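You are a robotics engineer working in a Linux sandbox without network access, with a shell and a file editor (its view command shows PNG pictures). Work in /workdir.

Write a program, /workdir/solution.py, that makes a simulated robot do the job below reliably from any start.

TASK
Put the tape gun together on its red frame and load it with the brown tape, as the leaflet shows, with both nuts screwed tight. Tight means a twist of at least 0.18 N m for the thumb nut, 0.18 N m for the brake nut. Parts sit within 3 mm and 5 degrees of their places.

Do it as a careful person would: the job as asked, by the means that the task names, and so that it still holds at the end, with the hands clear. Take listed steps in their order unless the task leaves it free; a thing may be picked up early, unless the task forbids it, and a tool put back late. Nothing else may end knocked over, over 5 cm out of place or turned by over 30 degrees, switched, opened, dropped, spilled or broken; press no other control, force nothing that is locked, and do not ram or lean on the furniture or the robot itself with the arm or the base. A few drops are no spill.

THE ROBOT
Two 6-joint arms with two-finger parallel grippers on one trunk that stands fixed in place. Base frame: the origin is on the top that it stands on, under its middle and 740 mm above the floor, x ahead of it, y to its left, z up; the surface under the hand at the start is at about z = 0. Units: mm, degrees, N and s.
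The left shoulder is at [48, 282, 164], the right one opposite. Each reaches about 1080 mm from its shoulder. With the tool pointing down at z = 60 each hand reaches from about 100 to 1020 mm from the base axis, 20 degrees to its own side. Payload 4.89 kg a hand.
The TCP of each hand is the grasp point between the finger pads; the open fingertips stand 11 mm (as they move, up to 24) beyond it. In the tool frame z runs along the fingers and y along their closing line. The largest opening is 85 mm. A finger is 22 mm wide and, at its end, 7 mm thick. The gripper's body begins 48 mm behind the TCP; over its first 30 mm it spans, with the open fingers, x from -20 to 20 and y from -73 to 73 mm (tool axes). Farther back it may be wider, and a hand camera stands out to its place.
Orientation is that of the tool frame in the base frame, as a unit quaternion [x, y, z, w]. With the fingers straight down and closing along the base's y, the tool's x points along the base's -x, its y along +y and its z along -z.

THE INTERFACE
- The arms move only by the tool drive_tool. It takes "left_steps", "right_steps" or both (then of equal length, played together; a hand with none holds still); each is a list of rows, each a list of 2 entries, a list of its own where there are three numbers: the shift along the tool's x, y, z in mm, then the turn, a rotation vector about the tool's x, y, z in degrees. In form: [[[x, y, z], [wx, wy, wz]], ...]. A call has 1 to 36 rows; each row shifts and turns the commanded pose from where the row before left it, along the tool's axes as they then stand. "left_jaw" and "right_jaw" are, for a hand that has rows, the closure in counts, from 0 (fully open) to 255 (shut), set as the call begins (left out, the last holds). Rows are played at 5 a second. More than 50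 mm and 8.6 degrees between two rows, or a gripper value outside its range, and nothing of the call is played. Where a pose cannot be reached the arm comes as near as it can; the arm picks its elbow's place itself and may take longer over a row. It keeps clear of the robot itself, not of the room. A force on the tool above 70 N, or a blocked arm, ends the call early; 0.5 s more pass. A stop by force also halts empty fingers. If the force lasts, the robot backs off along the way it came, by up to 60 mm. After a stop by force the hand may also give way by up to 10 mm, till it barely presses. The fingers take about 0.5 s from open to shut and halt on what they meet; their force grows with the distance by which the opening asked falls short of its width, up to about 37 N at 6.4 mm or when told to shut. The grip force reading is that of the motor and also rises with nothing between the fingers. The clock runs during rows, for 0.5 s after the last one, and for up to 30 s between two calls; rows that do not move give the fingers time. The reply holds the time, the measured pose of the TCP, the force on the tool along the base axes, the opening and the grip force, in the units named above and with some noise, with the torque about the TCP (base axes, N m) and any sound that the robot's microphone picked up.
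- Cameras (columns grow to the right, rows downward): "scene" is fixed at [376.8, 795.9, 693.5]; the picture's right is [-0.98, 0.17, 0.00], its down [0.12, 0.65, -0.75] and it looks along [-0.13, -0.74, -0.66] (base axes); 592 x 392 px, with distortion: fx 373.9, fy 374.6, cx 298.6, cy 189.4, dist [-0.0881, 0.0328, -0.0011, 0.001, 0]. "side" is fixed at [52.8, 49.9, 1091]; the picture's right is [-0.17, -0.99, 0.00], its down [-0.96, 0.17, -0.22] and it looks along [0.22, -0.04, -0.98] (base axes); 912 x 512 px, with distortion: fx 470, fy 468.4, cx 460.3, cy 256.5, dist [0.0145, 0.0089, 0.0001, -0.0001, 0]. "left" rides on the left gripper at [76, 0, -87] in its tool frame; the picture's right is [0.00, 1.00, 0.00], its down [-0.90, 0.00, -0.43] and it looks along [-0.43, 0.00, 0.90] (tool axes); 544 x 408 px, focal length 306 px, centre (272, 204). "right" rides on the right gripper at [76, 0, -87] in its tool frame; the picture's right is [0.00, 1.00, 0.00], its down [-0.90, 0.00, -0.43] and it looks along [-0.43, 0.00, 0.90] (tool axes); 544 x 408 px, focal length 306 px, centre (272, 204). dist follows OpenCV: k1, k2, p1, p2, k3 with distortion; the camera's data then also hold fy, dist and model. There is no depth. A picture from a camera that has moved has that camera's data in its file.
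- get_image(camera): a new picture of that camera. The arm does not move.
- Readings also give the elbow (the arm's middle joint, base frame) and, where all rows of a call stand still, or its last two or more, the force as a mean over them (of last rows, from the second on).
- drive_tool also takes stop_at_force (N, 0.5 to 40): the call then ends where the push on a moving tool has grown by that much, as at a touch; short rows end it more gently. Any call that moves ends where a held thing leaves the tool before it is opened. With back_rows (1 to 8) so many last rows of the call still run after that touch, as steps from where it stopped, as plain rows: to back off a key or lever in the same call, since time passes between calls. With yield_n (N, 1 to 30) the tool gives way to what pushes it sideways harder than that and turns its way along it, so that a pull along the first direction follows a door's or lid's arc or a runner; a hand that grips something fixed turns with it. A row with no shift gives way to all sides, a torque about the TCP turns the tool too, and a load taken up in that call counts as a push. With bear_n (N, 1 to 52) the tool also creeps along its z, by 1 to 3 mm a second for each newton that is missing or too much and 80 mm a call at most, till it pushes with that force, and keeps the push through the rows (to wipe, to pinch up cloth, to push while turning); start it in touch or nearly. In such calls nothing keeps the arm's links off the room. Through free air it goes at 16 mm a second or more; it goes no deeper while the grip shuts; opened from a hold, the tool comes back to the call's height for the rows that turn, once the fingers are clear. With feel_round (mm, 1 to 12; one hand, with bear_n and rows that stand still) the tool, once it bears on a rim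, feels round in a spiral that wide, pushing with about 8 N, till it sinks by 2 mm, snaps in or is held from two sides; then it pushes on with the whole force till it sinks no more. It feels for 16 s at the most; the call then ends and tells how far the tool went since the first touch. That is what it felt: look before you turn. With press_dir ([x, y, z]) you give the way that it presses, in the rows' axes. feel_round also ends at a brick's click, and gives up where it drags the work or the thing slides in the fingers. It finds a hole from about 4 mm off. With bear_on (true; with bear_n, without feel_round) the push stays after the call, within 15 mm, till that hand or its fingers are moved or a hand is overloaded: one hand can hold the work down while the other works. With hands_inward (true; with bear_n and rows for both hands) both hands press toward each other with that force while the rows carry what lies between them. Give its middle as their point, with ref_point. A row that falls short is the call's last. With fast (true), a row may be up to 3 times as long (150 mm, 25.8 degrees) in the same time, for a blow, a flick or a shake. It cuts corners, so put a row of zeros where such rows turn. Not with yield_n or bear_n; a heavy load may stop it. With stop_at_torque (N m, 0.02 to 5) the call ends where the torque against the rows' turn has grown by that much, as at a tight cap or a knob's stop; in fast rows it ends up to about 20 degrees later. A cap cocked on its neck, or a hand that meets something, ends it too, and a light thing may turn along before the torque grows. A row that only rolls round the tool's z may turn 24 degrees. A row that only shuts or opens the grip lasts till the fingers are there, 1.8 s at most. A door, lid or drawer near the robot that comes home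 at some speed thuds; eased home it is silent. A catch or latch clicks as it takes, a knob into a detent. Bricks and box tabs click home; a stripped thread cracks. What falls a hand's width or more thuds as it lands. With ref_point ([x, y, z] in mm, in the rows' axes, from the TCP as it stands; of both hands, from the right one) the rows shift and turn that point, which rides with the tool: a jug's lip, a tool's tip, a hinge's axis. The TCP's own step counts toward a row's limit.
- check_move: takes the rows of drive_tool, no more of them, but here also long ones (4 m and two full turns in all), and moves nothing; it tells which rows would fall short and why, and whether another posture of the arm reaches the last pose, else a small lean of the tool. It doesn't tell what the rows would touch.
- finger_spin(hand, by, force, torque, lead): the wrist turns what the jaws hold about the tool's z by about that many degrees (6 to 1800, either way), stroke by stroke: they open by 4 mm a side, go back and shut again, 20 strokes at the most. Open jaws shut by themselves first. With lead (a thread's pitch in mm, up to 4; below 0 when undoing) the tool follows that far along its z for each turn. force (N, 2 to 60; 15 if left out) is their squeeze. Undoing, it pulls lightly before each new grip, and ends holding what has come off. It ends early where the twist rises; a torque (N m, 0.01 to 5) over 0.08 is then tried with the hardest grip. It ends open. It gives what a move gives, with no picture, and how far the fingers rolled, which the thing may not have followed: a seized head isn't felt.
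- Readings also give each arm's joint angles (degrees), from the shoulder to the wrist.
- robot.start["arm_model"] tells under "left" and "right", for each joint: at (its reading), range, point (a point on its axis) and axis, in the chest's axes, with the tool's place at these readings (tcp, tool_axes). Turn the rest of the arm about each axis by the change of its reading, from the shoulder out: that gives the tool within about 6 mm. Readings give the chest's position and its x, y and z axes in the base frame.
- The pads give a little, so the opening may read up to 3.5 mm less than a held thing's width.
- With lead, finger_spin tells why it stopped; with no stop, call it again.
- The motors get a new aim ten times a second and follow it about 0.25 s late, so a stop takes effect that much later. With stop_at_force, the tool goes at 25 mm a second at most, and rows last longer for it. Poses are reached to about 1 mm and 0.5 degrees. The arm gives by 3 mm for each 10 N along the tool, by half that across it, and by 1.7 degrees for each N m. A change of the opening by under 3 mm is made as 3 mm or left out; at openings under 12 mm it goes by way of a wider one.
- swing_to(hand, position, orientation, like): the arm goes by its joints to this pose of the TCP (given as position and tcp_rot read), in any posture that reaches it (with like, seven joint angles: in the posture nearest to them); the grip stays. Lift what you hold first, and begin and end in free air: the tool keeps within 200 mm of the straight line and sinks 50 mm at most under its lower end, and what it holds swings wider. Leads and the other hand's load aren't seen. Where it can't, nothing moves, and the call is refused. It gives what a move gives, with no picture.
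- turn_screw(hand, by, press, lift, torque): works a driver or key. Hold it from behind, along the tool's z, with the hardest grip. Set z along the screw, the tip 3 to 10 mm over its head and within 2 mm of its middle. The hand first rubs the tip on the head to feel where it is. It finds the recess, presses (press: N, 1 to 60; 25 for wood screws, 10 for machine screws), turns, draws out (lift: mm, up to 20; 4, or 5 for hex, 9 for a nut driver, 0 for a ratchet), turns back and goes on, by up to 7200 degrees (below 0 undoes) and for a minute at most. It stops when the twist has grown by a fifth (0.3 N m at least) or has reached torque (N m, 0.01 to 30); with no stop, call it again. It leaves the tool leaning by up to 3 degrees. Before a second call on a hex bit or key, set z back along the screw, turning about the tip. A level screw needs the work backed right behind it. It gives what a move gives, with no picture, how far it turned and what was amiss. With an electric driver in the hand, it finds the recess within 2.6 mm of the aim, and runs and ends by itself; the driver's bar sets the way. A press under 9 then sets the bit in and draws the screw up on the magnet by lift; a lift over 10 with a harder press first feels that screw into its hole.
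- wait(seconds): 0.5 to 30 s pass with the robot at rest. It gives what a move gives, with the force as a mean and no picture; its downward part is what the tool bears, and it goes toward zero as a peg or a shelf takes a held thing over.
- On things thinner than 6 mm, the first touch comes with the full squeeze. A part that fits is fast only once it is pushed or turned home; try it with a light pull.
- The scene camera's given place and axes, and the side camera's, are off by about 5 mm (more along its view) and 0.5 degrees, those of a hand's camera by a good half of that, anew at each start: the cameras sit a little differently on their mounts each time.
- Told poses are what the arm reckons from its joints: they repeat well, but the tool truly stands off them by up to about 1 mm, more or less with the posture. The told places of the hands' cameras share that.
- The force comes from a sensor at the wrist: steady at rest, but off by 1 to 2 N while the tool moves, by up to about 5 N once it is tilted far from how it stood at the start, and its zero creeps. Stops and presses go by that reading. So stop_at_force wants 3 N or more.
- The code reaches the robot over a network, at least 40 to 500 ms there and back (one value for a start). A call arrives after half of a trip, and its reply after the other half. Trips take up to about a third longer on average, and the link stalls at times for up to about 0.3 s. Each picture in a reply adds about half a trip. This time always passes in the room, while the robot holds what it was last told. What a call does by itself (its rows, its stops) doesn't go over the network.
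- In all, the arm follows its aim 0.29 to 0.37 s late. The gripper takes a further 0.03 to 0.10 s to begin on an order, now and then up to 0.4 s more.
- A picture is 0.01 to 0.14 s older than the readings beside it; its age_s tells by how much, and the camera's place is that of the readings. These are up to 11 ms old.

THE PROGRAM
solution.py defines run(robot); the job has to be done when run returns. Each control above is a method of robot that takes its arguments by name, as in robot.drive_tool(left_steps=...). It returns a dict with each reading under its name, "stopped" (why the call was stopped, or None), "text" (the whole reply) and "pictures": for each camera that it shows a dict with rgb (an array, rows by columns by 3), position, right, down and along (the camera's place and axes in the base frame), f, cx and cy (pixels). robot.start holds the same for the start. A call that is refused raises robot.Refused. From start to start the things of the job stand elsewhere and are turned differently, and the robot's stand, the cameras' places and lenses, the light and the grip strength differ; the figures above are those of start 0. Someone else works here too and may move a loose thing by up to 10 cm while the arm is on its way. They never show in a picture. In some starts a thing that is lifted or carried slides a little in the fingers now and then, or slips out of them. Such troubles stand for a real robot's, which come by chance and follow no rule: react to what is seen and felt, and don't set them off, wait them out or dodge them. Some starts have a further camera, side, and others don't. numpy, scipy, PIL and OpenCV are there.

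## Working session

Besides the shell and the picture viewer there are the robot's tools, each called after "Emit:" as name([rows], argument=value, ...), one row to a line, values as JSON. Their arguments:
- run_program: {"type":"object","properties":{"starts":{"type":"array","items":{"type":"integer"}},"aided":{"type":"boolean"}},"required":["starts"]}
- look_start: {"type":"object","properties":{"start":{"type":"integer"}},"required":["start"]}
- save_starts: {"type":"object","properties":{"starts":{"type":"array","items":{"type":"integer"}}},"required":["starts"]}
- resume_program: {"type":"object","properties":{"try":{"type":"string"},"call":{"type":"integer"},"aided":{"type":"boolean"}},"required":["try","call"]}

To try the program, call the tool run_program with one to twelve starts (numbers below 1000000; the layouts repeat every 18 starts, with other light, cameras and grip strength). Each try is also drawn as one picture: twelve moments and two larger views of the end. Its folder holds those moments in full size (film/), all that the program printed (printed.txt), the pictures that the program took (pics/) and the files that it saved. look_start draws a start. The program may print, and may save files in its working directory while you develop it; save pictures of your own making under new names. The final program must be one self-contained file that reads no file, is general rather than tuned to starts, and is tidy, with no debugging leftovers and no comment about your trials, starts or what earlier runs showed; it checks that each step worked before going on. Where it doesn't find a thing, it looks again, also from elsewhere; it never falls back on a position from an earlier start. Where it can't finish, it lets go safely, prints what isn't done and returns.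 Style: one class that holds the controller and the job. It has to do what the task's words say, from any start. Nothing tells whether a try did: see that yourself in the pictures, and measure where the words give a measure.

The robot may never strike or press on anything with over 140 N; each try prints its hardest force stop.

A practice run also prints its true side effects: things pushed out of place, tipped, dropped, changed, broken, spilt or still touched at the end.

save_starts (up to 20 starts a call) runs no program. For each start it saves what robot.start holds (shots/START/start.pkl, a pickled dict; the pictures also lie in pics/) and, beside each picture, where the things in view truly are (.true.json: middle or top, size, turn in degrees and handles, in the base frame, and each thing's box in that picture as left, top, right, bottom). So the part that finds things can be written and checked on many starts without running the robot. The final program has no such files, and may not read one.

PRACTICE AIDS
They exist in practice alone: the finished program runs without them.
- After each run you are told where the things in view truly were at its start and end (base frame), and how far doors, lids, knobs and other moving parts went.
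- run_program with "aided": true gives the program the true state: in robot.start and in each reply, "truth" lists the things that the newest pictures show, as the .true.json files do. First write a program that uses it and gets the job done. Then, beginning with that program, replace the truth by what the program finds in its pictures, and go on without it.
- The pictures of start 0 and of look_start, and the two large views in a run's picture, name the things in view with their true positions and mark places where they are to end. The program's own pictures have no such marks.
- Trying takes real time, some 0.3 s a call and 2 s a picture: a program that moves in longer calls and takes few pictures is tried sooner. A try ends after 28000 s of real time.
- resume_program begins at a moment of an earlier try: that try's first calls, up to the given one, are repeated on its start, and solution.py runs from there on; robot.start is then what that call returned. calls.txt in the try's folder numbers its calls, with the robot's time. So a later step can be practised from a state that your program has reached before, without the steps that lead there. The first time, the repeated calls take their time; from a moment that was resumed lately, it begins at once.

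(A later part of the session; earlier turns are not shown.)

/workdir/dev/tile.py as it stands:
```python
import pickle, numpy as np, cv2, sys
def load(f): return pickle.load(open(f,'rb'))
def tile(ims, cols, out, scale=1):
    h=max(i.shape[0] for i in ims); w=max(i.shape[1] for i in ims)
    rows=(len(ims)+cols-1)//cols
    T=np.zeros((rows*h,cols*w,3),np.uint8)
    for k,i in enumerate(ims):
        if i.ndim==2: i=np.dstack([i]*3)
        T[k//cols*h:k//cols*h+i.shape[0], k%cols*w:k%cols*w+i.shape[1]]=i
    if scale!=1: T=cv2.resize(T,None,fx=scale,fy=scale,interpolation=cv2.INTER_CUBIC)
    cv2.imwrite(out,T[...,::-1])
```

View /workdir/pics/a.png

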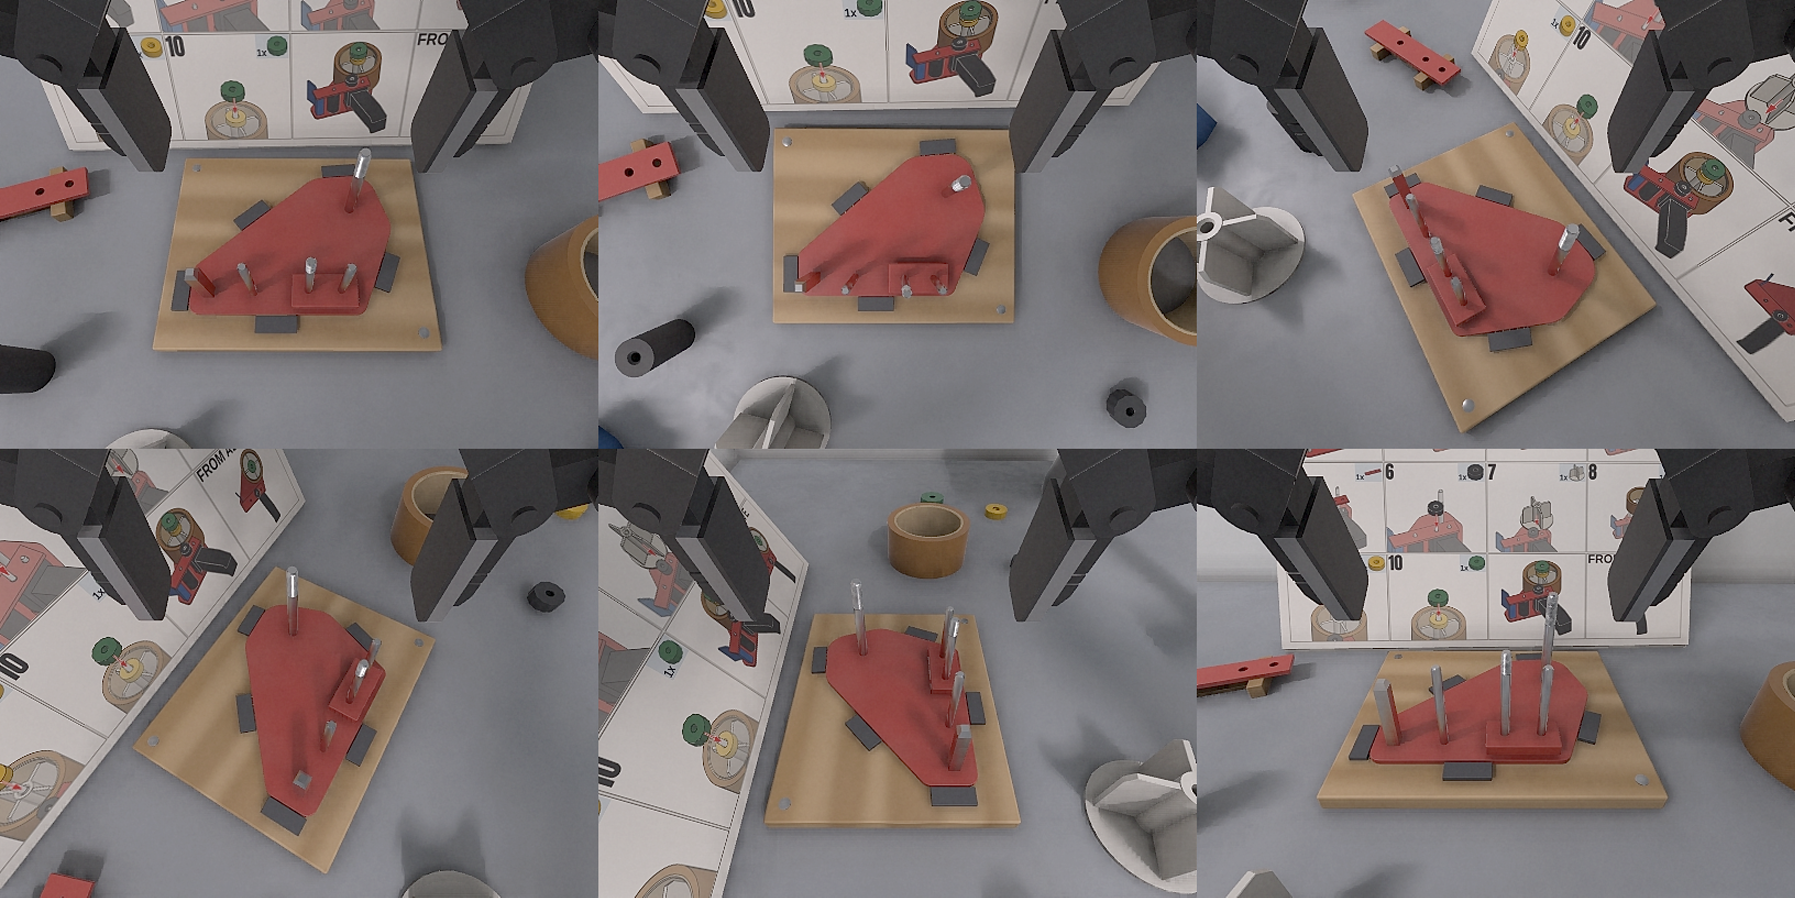

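View /workdir/pics/b.png

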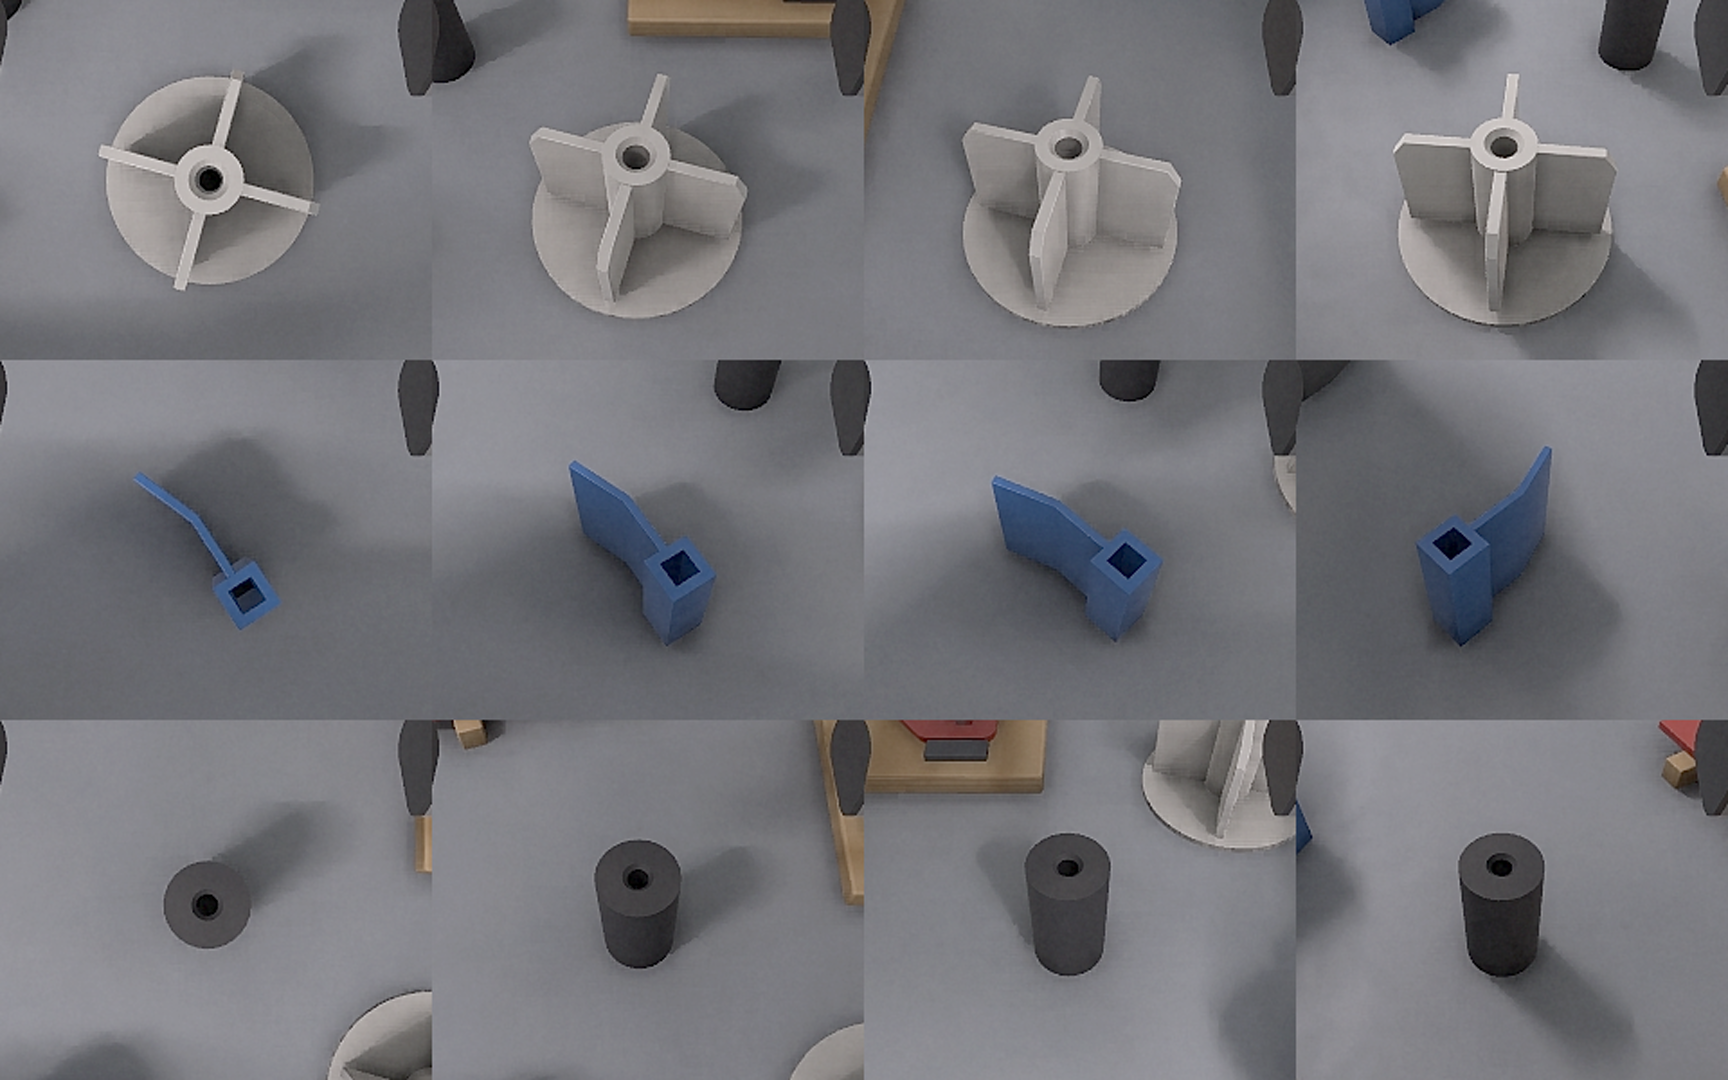

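View /workdir/pics/c.png

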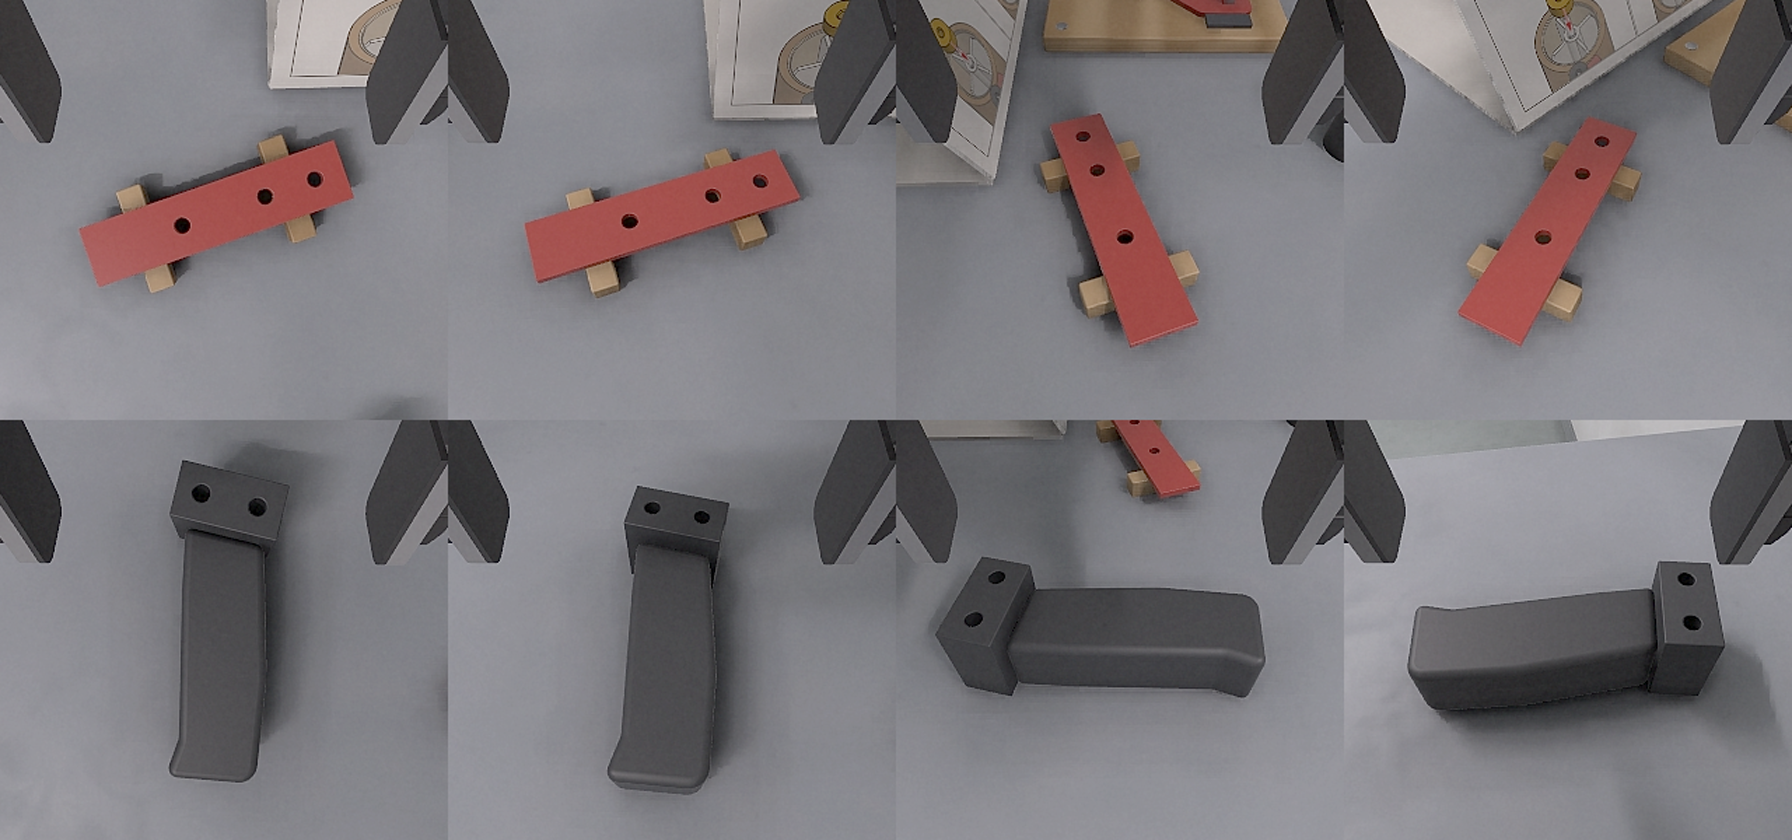

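View /workdir/pics/d.png

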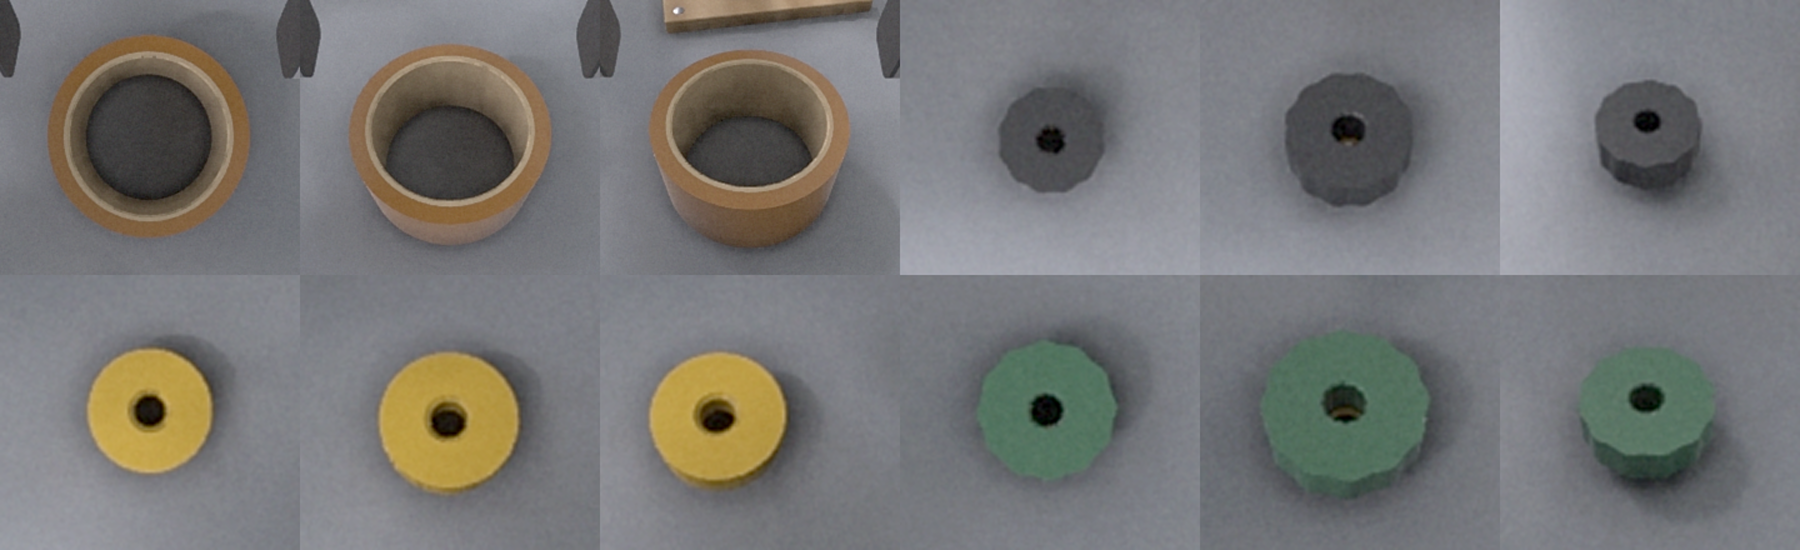

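```bash
cd /workdir; python3 - <<'EOF'
import sys; sys.path.insert(0,'dev')
from tile import *
S=[load(f'shots/{i}/start.pkl') for i in range(18)]
tile([s['pictures']['side']['rgb'] for s in S[:9]],3,'pics/a.png',0.7)
tile([s['pictures']['side']['rgb'] for s in S[9:]],3,'pics/b.png',0.7)
tile([s['pictures']['scene']['rgb'] for s in S],5,'pics/c.png',0.65)
EOF
```

```text
(no output)
```

View /workdir/pics/a.png

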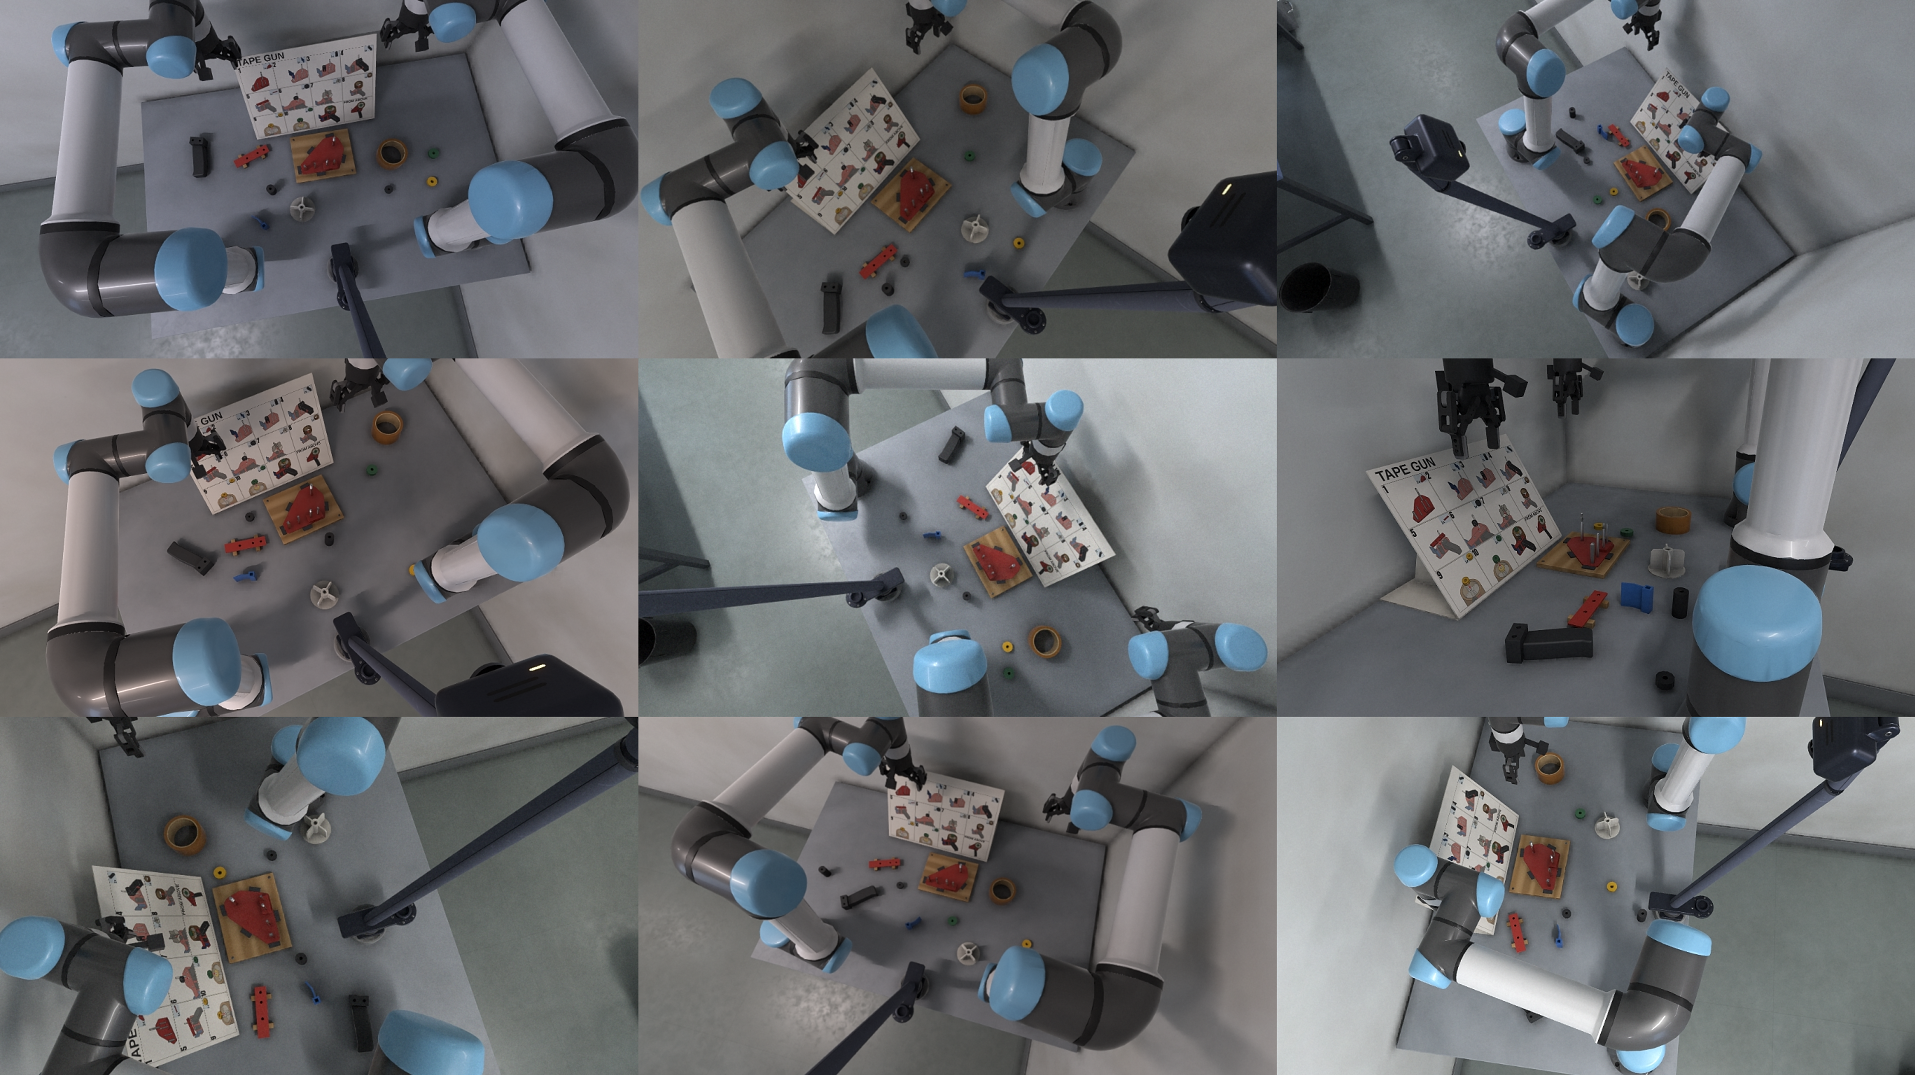

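View /workdir/pics/b.png

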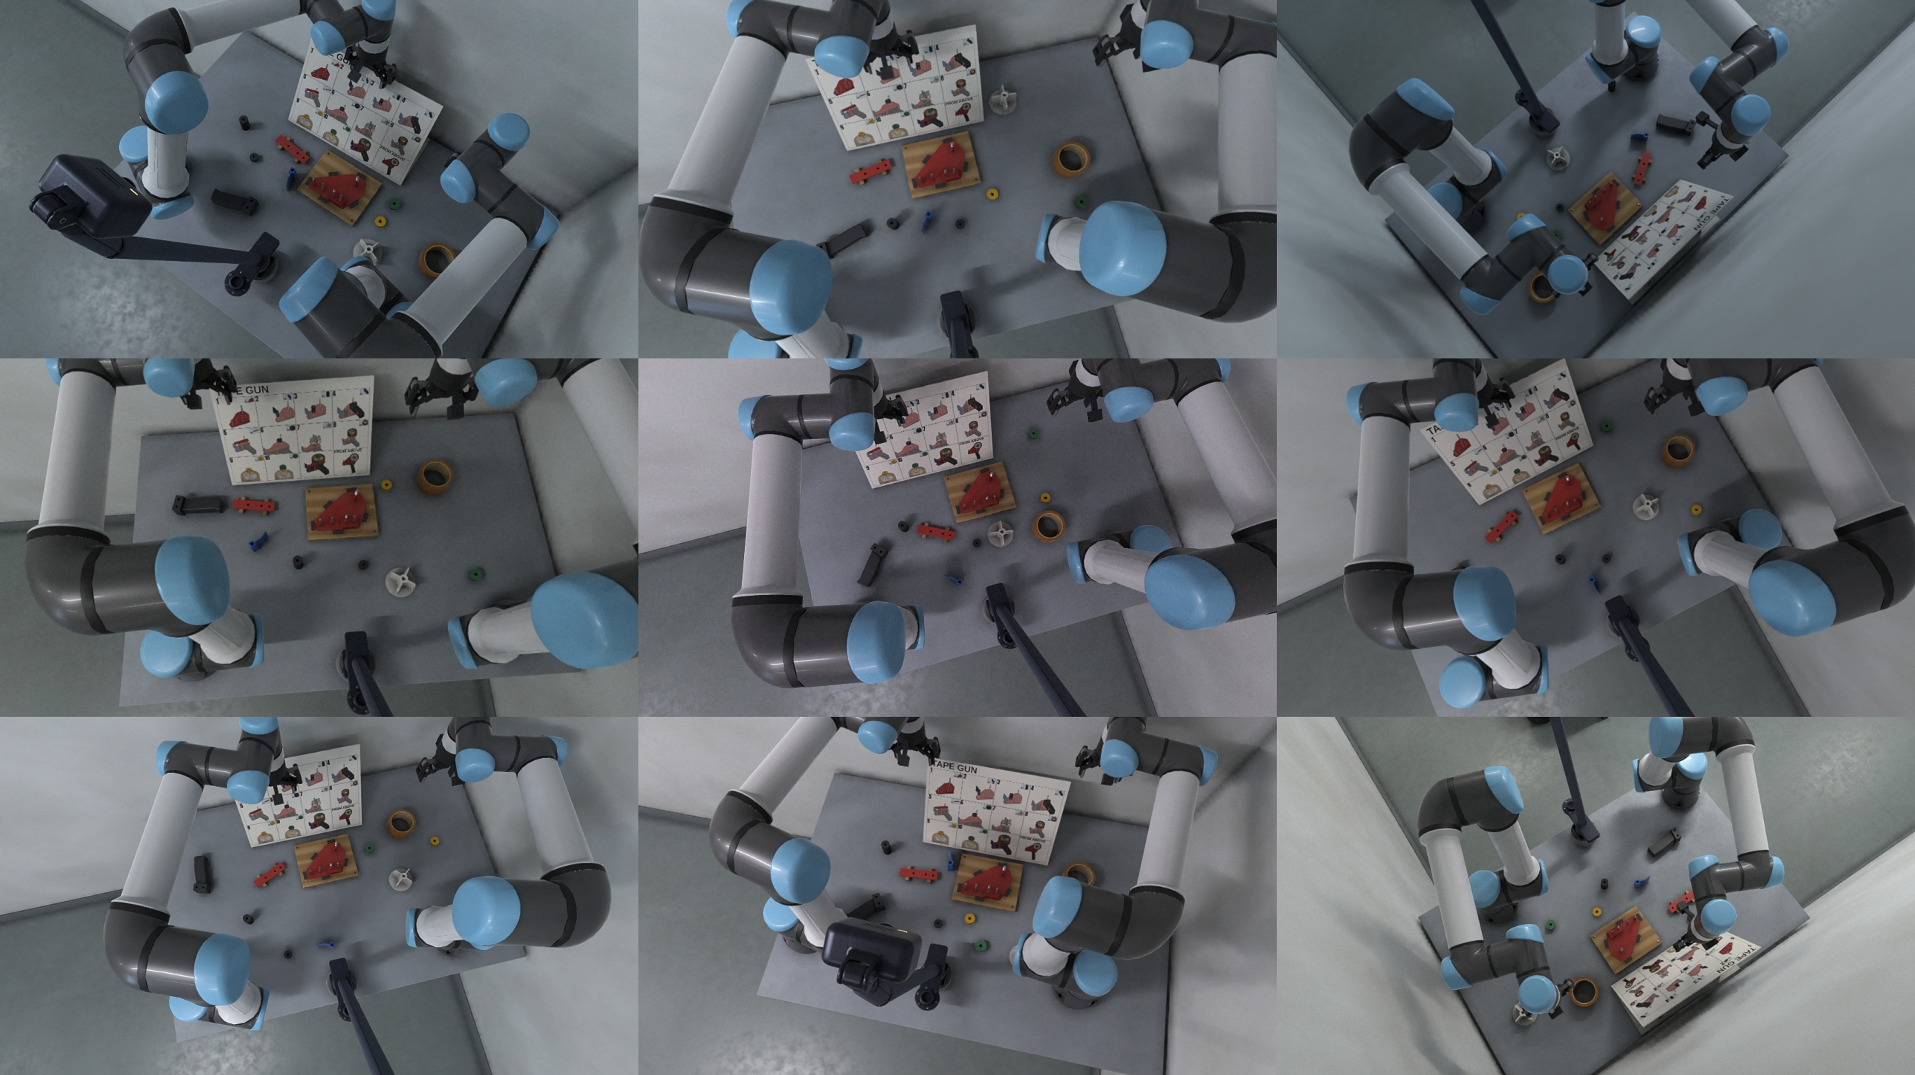

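View /workdir/pics/c.png

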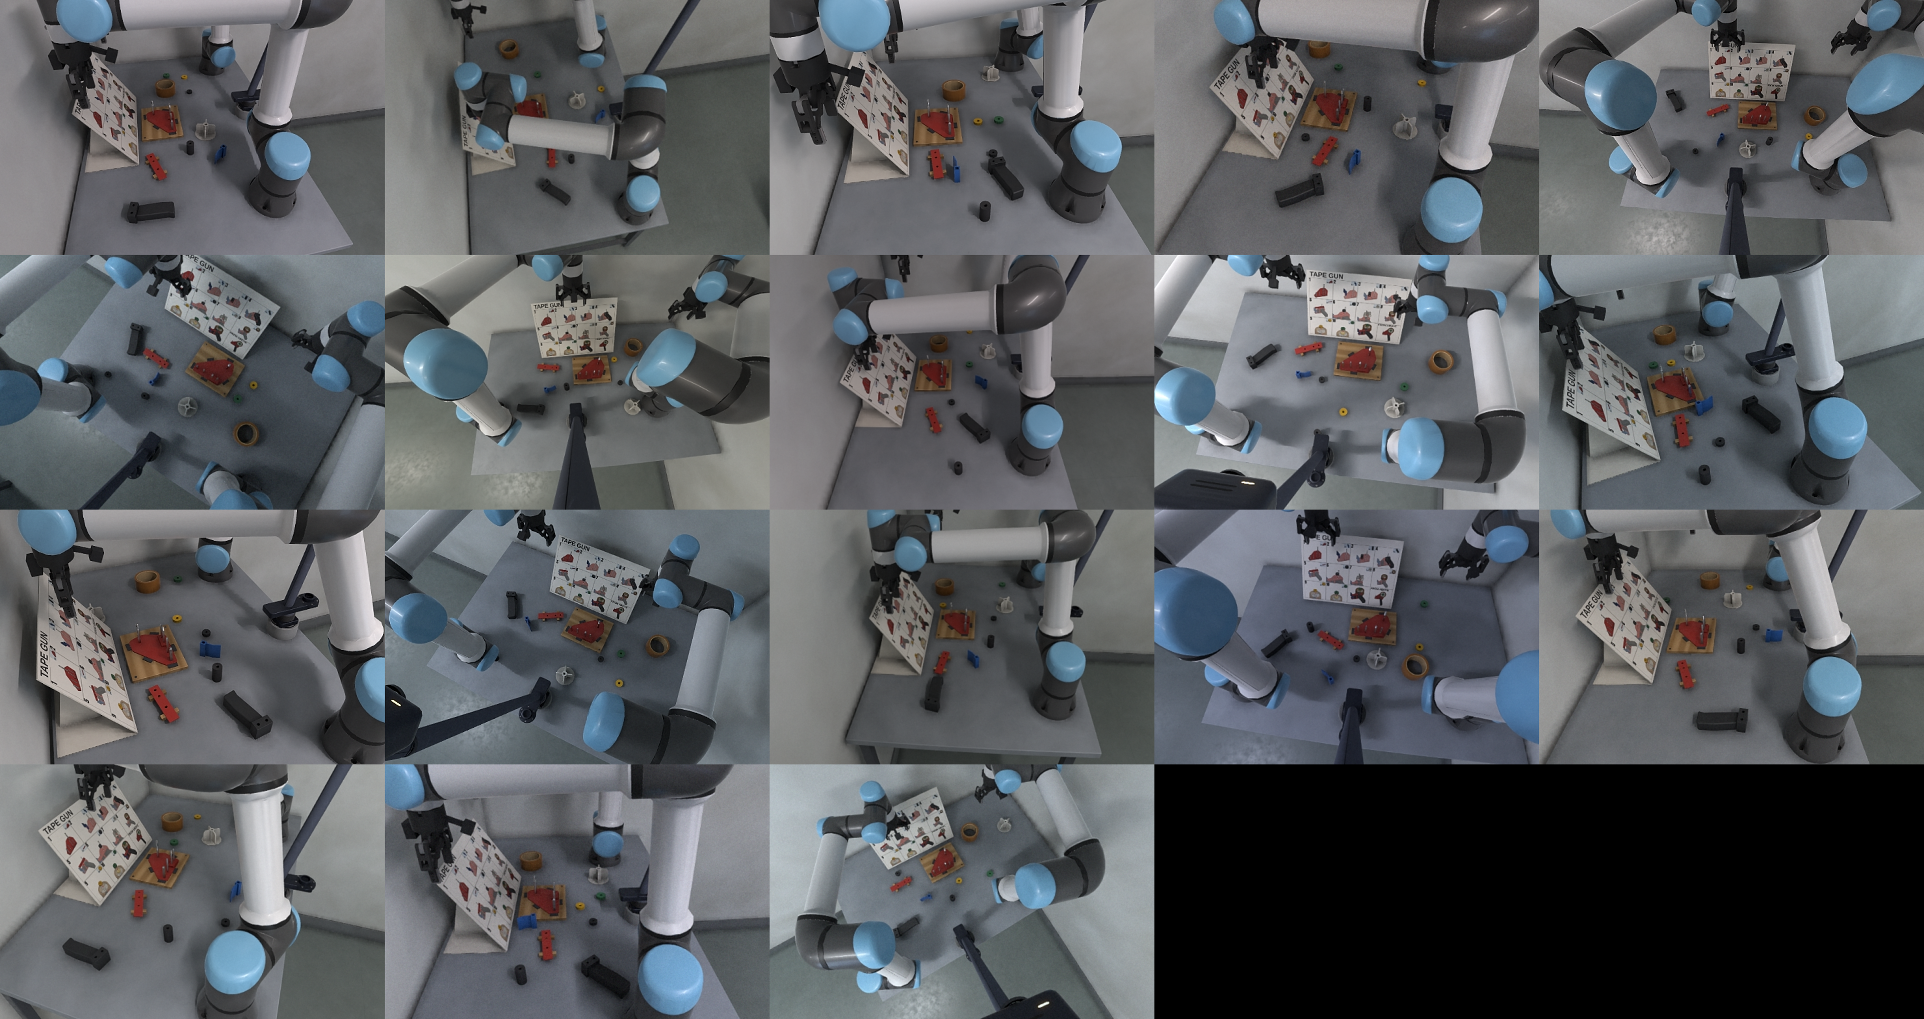

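```bash
cd /workdir; python3 - <<'EOF'
import sys,glob; sys.path.insert(0,'dev')
from tile import *
from scipy.spatial.transform import Rotation as Rot
np.set_printoptions(precision=3,suppress=True,linewidth=150)
for f in sorted(glob.glob('runs/004_start0/snap_*.pkl'))[:60:3]:
    d=load(f); h='right' if any(k in f for k in ('nut','disc','parcel')) else 'left'
    p,q=d['pose'][h]; R=Rot.from_quat(q)
    C=np.array([d['right'],d['down'],d['along']]).T
    print(f[21:],h,R.inv().apply(d['position']-np.array(p)),(R.inv()*Rot.from_matrix(C)).as_euler('zyx',degrees=True),d['age_s'])
for i in range(6):
    s=load(f'shots/{i}/start.pkl')
    for h in ('left','right'):
        d=s['pictures'][h];R=Rot.from_quat(s[h+'_tcp_rot']);C=np.array([d['right'],d['down'],d['along']]).T
        print(i,h,R.inv().apply(d['position']-np.array(s[h+'_position'])),(R.inv()*Rot.from_matrix(C)).as_euler('zyx',degrees=True),d['age_s'])
EOF
cat runs/004_start0/calls.txt | head; cat runs/004_start0/pics/00*_left.json
```

```text
bar_0.pkl left [ 75.27    0.074 -87.07 ] [ 89.874 -25.537   0.026] 0.042
bar_3.pkl left [ 75.281   0.821 -86.577] [ 90.009 -25.467   0.052] 0.047
brakedisc_2.pkl right [ 76.693   0.884 -86.173] [ 90.015 -25.52   -0.076] 0.048
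brakenut_2.pkl right [ 75.953   0.957 -85.984] [ 90.01  -25.582  -0.055] 0.053
flap_2.pkl left [ 74.946  -0.196 -86.848] [ 89.949 -25.389   0.001] 0.039
frame1.pkl left [ 75.683  -0.522 -87.405] [ 90.048 -25.434  -0.127] 0.03
frame4.pkl left [ 75.596   0.808 -87.019] [ 89.932 -25.491  -0.008] 0.036
grip_1.pkl left [ 74.854  -0.129 -86.903] [ 89.948 -25.461  -0.045] 0.028
hub_0.pkl left [ 75.762  -0.212 -87.301] [ 90.028 -25.534   0.077] 0.038
hub_3.pkl left [ 76.276  -1.137 -87.037] [ 89.962 -25.434  -0.115] 0.034
parceltape_2.pkl right [ 75.878   0.951 -86.259] [ 90.224 -25.582   0.045] 0.05
roller_2.pkl left [ 76.091   1.07  -86.387] [ 89.989 -25.599   0.031] 0.036
thumbnut_1.pkl right [ 77.399   0.674 -86.498] [ 89.961 -25.504   0.048] 0.042
0 left [ 75.3  -0.3 -86.8] [ 89.956 -25.448  -0.007] 0.038
0 right [ 76.9   0.6 -86.5] [ 89.981 -25.399  -0.019] 0.031
1 left [ 76.5  -0.6 -87. ] [ 90.117 -25.507   0.077] 0.024
1 right [ 75.699   0.651 -86.4  ] [ 90.185 -25.491   0.125] 0.027
2 left [ 77.4  -0.3 -87.2] [ 89.98  -25.543  -0.077] 0.034
2 right [ 75.227   0.    -86.651] [ 90.039 -25.485  -0.094] 0.032
3 left [ 77.1   0.7 -87.2] [ 90.111 -25.486   0.038] 0.048
3 right [ 76.   -0.8 -86.4] [ 90.084 -25.448  -0.014] 0.03
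4 left [ 75.902  -1.048 -86.8  ] [ 89.977 -25.417   0.043] 0.029
4 right [ 76.327   1.    -86.353] [ 89.944 -25.418  -0.007] 0.048
5 left [ 76.2   0.8 -86.7] [ 90.031 -25.481  -0.047] 0.043
5 right [ 76.9  -0.6 -86.7] [ 90.039 -25.517  -0.012] 0.047
1 2.0 s drive_tool
2 3.6 s drive_tool
3 5.8 s drive_tool
4 6.0 s get_image
5 7.7 s drive_tool
6 7.9 s get_image
7 10.6 s drive_tool
8 10.8 s get_image
9 14.7 s drive_tool
10 14.9 s get_image
{"position": [483.1, 243.2, 425.7], "right": [-0.0007, 1.0, -0.0002], "down": [0.903, 0.0007, 0.4297], "along": [0.4297, 0.0001, -0.903], "f": 306.5, "cx": 272.0, "cy": 204.0, "age_s": 0.038}{"position": [274.4, 1.5, 265.6], "right": [-0.0011, 1.0, 0.0012], "down": [0.903, 0.0005, 0.4296], "along": [0.4296, 0.0016, -0.903], "f": 306.5, "cx": 272.0, "cy": 204.0, "age_s": 0.05}{"position": [380.1, 3.3, 300.4], "right": [-0.0008, 0.9999, -0.0097], "down": [1.0, 0.0009, 0.0044], "along": [0.0044, -0.0097, -0.9999], "f": 306.5, "cx": 272.0, "cy": 204.0, "age_s": 0.03}{"position": [327.6, -92.0, 264.8], "right": [-0.8651, 0.5015, 0.0029], "down": [0.4522, 0.7775, 0.4369], "along": [0.2168, 0.3793, -0.8995], "f": 306.5, "cx": 272.0, "cy": 204.0, "age_s": 0.021}
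```

```bash
cd /workdir; cat >> dev/tile.py <<'EOF'
def proj(d,P):
    q=(np.asarray(P,float)-d['position'])@np.array([d['right'],d['down'],d['along']]).T
    return np.stack([d['cx']+d['f']*q[...,0]/q[...,2]-.5, d['cy']+d['f']*q[...,1]/q[...,2]-.5],-1)
def rect(d,c,yaw,z,half,ppm=6,grid=10,gam=.6):
    """top view in a part's frame: u to the right, v up"""
    hu,hv=half
    u,v=np.meshgrid(np.arange(-hu*ppm,hu*ppm+1)/ppm,-np.arange(-hv*ppm,hv*ppm+1)/ppm)
    a=np.radians(yaw); P=np.stack([c[0]+u*np.cos(a)-v*np.sin(a),c[1]+u*np.sin(a)+v*np.cos(a),u*0+z],-1)
    m=proj(d,P).astype(np.float32)
    im=cv2.remap(d['rgb'],m[...,0],m[...,1],cv2.INTER_CUBIC); im=(255*(im/255.)**gam).astype(np.uint8)
    o=im.copy()
    for k in range(-(hu//grid)*grid,hu+1,grid):
        cv2.line(o,((k+hu)*ppm,0),((k+hu)*ppm,9999),(0,255,255),1); cv2.putText(im,str(k),((k+hu)*ppm+2,12),0,.4,(255,255,0));cv2.putText(o,str(k),((k+hu)*ppm+2,12),0,.4,(255,255,0))
    for k in range(-(hv//grid)*grid,hv+1,grid):
        cv2.line(o,(0,(hv-k)*ppm),(9999,(hv-k)*ppm),(0,255,255),1); cv2.putText(im,str(k),(2,(hv-k)*ppm-2),0,.4,(255,255,0));cv2.putText(o,str(k),(2,(hv-k)*ppm-2),0,.4,(255,255,0))
    return cv2.addWeighted(im,.75,o,.25,0)
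EOF
python3 - <<'EOF'
import sys; sys.path.insert(0,'dev')
from tile import *
L=lambda k:load(f'runs/004_start0/snap_{k}.pkl')
tile([rect(L('frame1'),(381,2),-90,16,(115,95),7)],1,'pics/a.png')
tile([rect(L('grip_0'),(438,417),-104,44,(45,75),6),rect(L('grip_0'),(438,417),-104,35,(45,75),6),rect(L('flap_0'),(187,236),-56,51,(20,40),11),rect(L('bar_0'),(416,241),-71-90,16,(30,75),6)],4,'pics/b.png',0.85)
EOF
```

```text
(no output)
```

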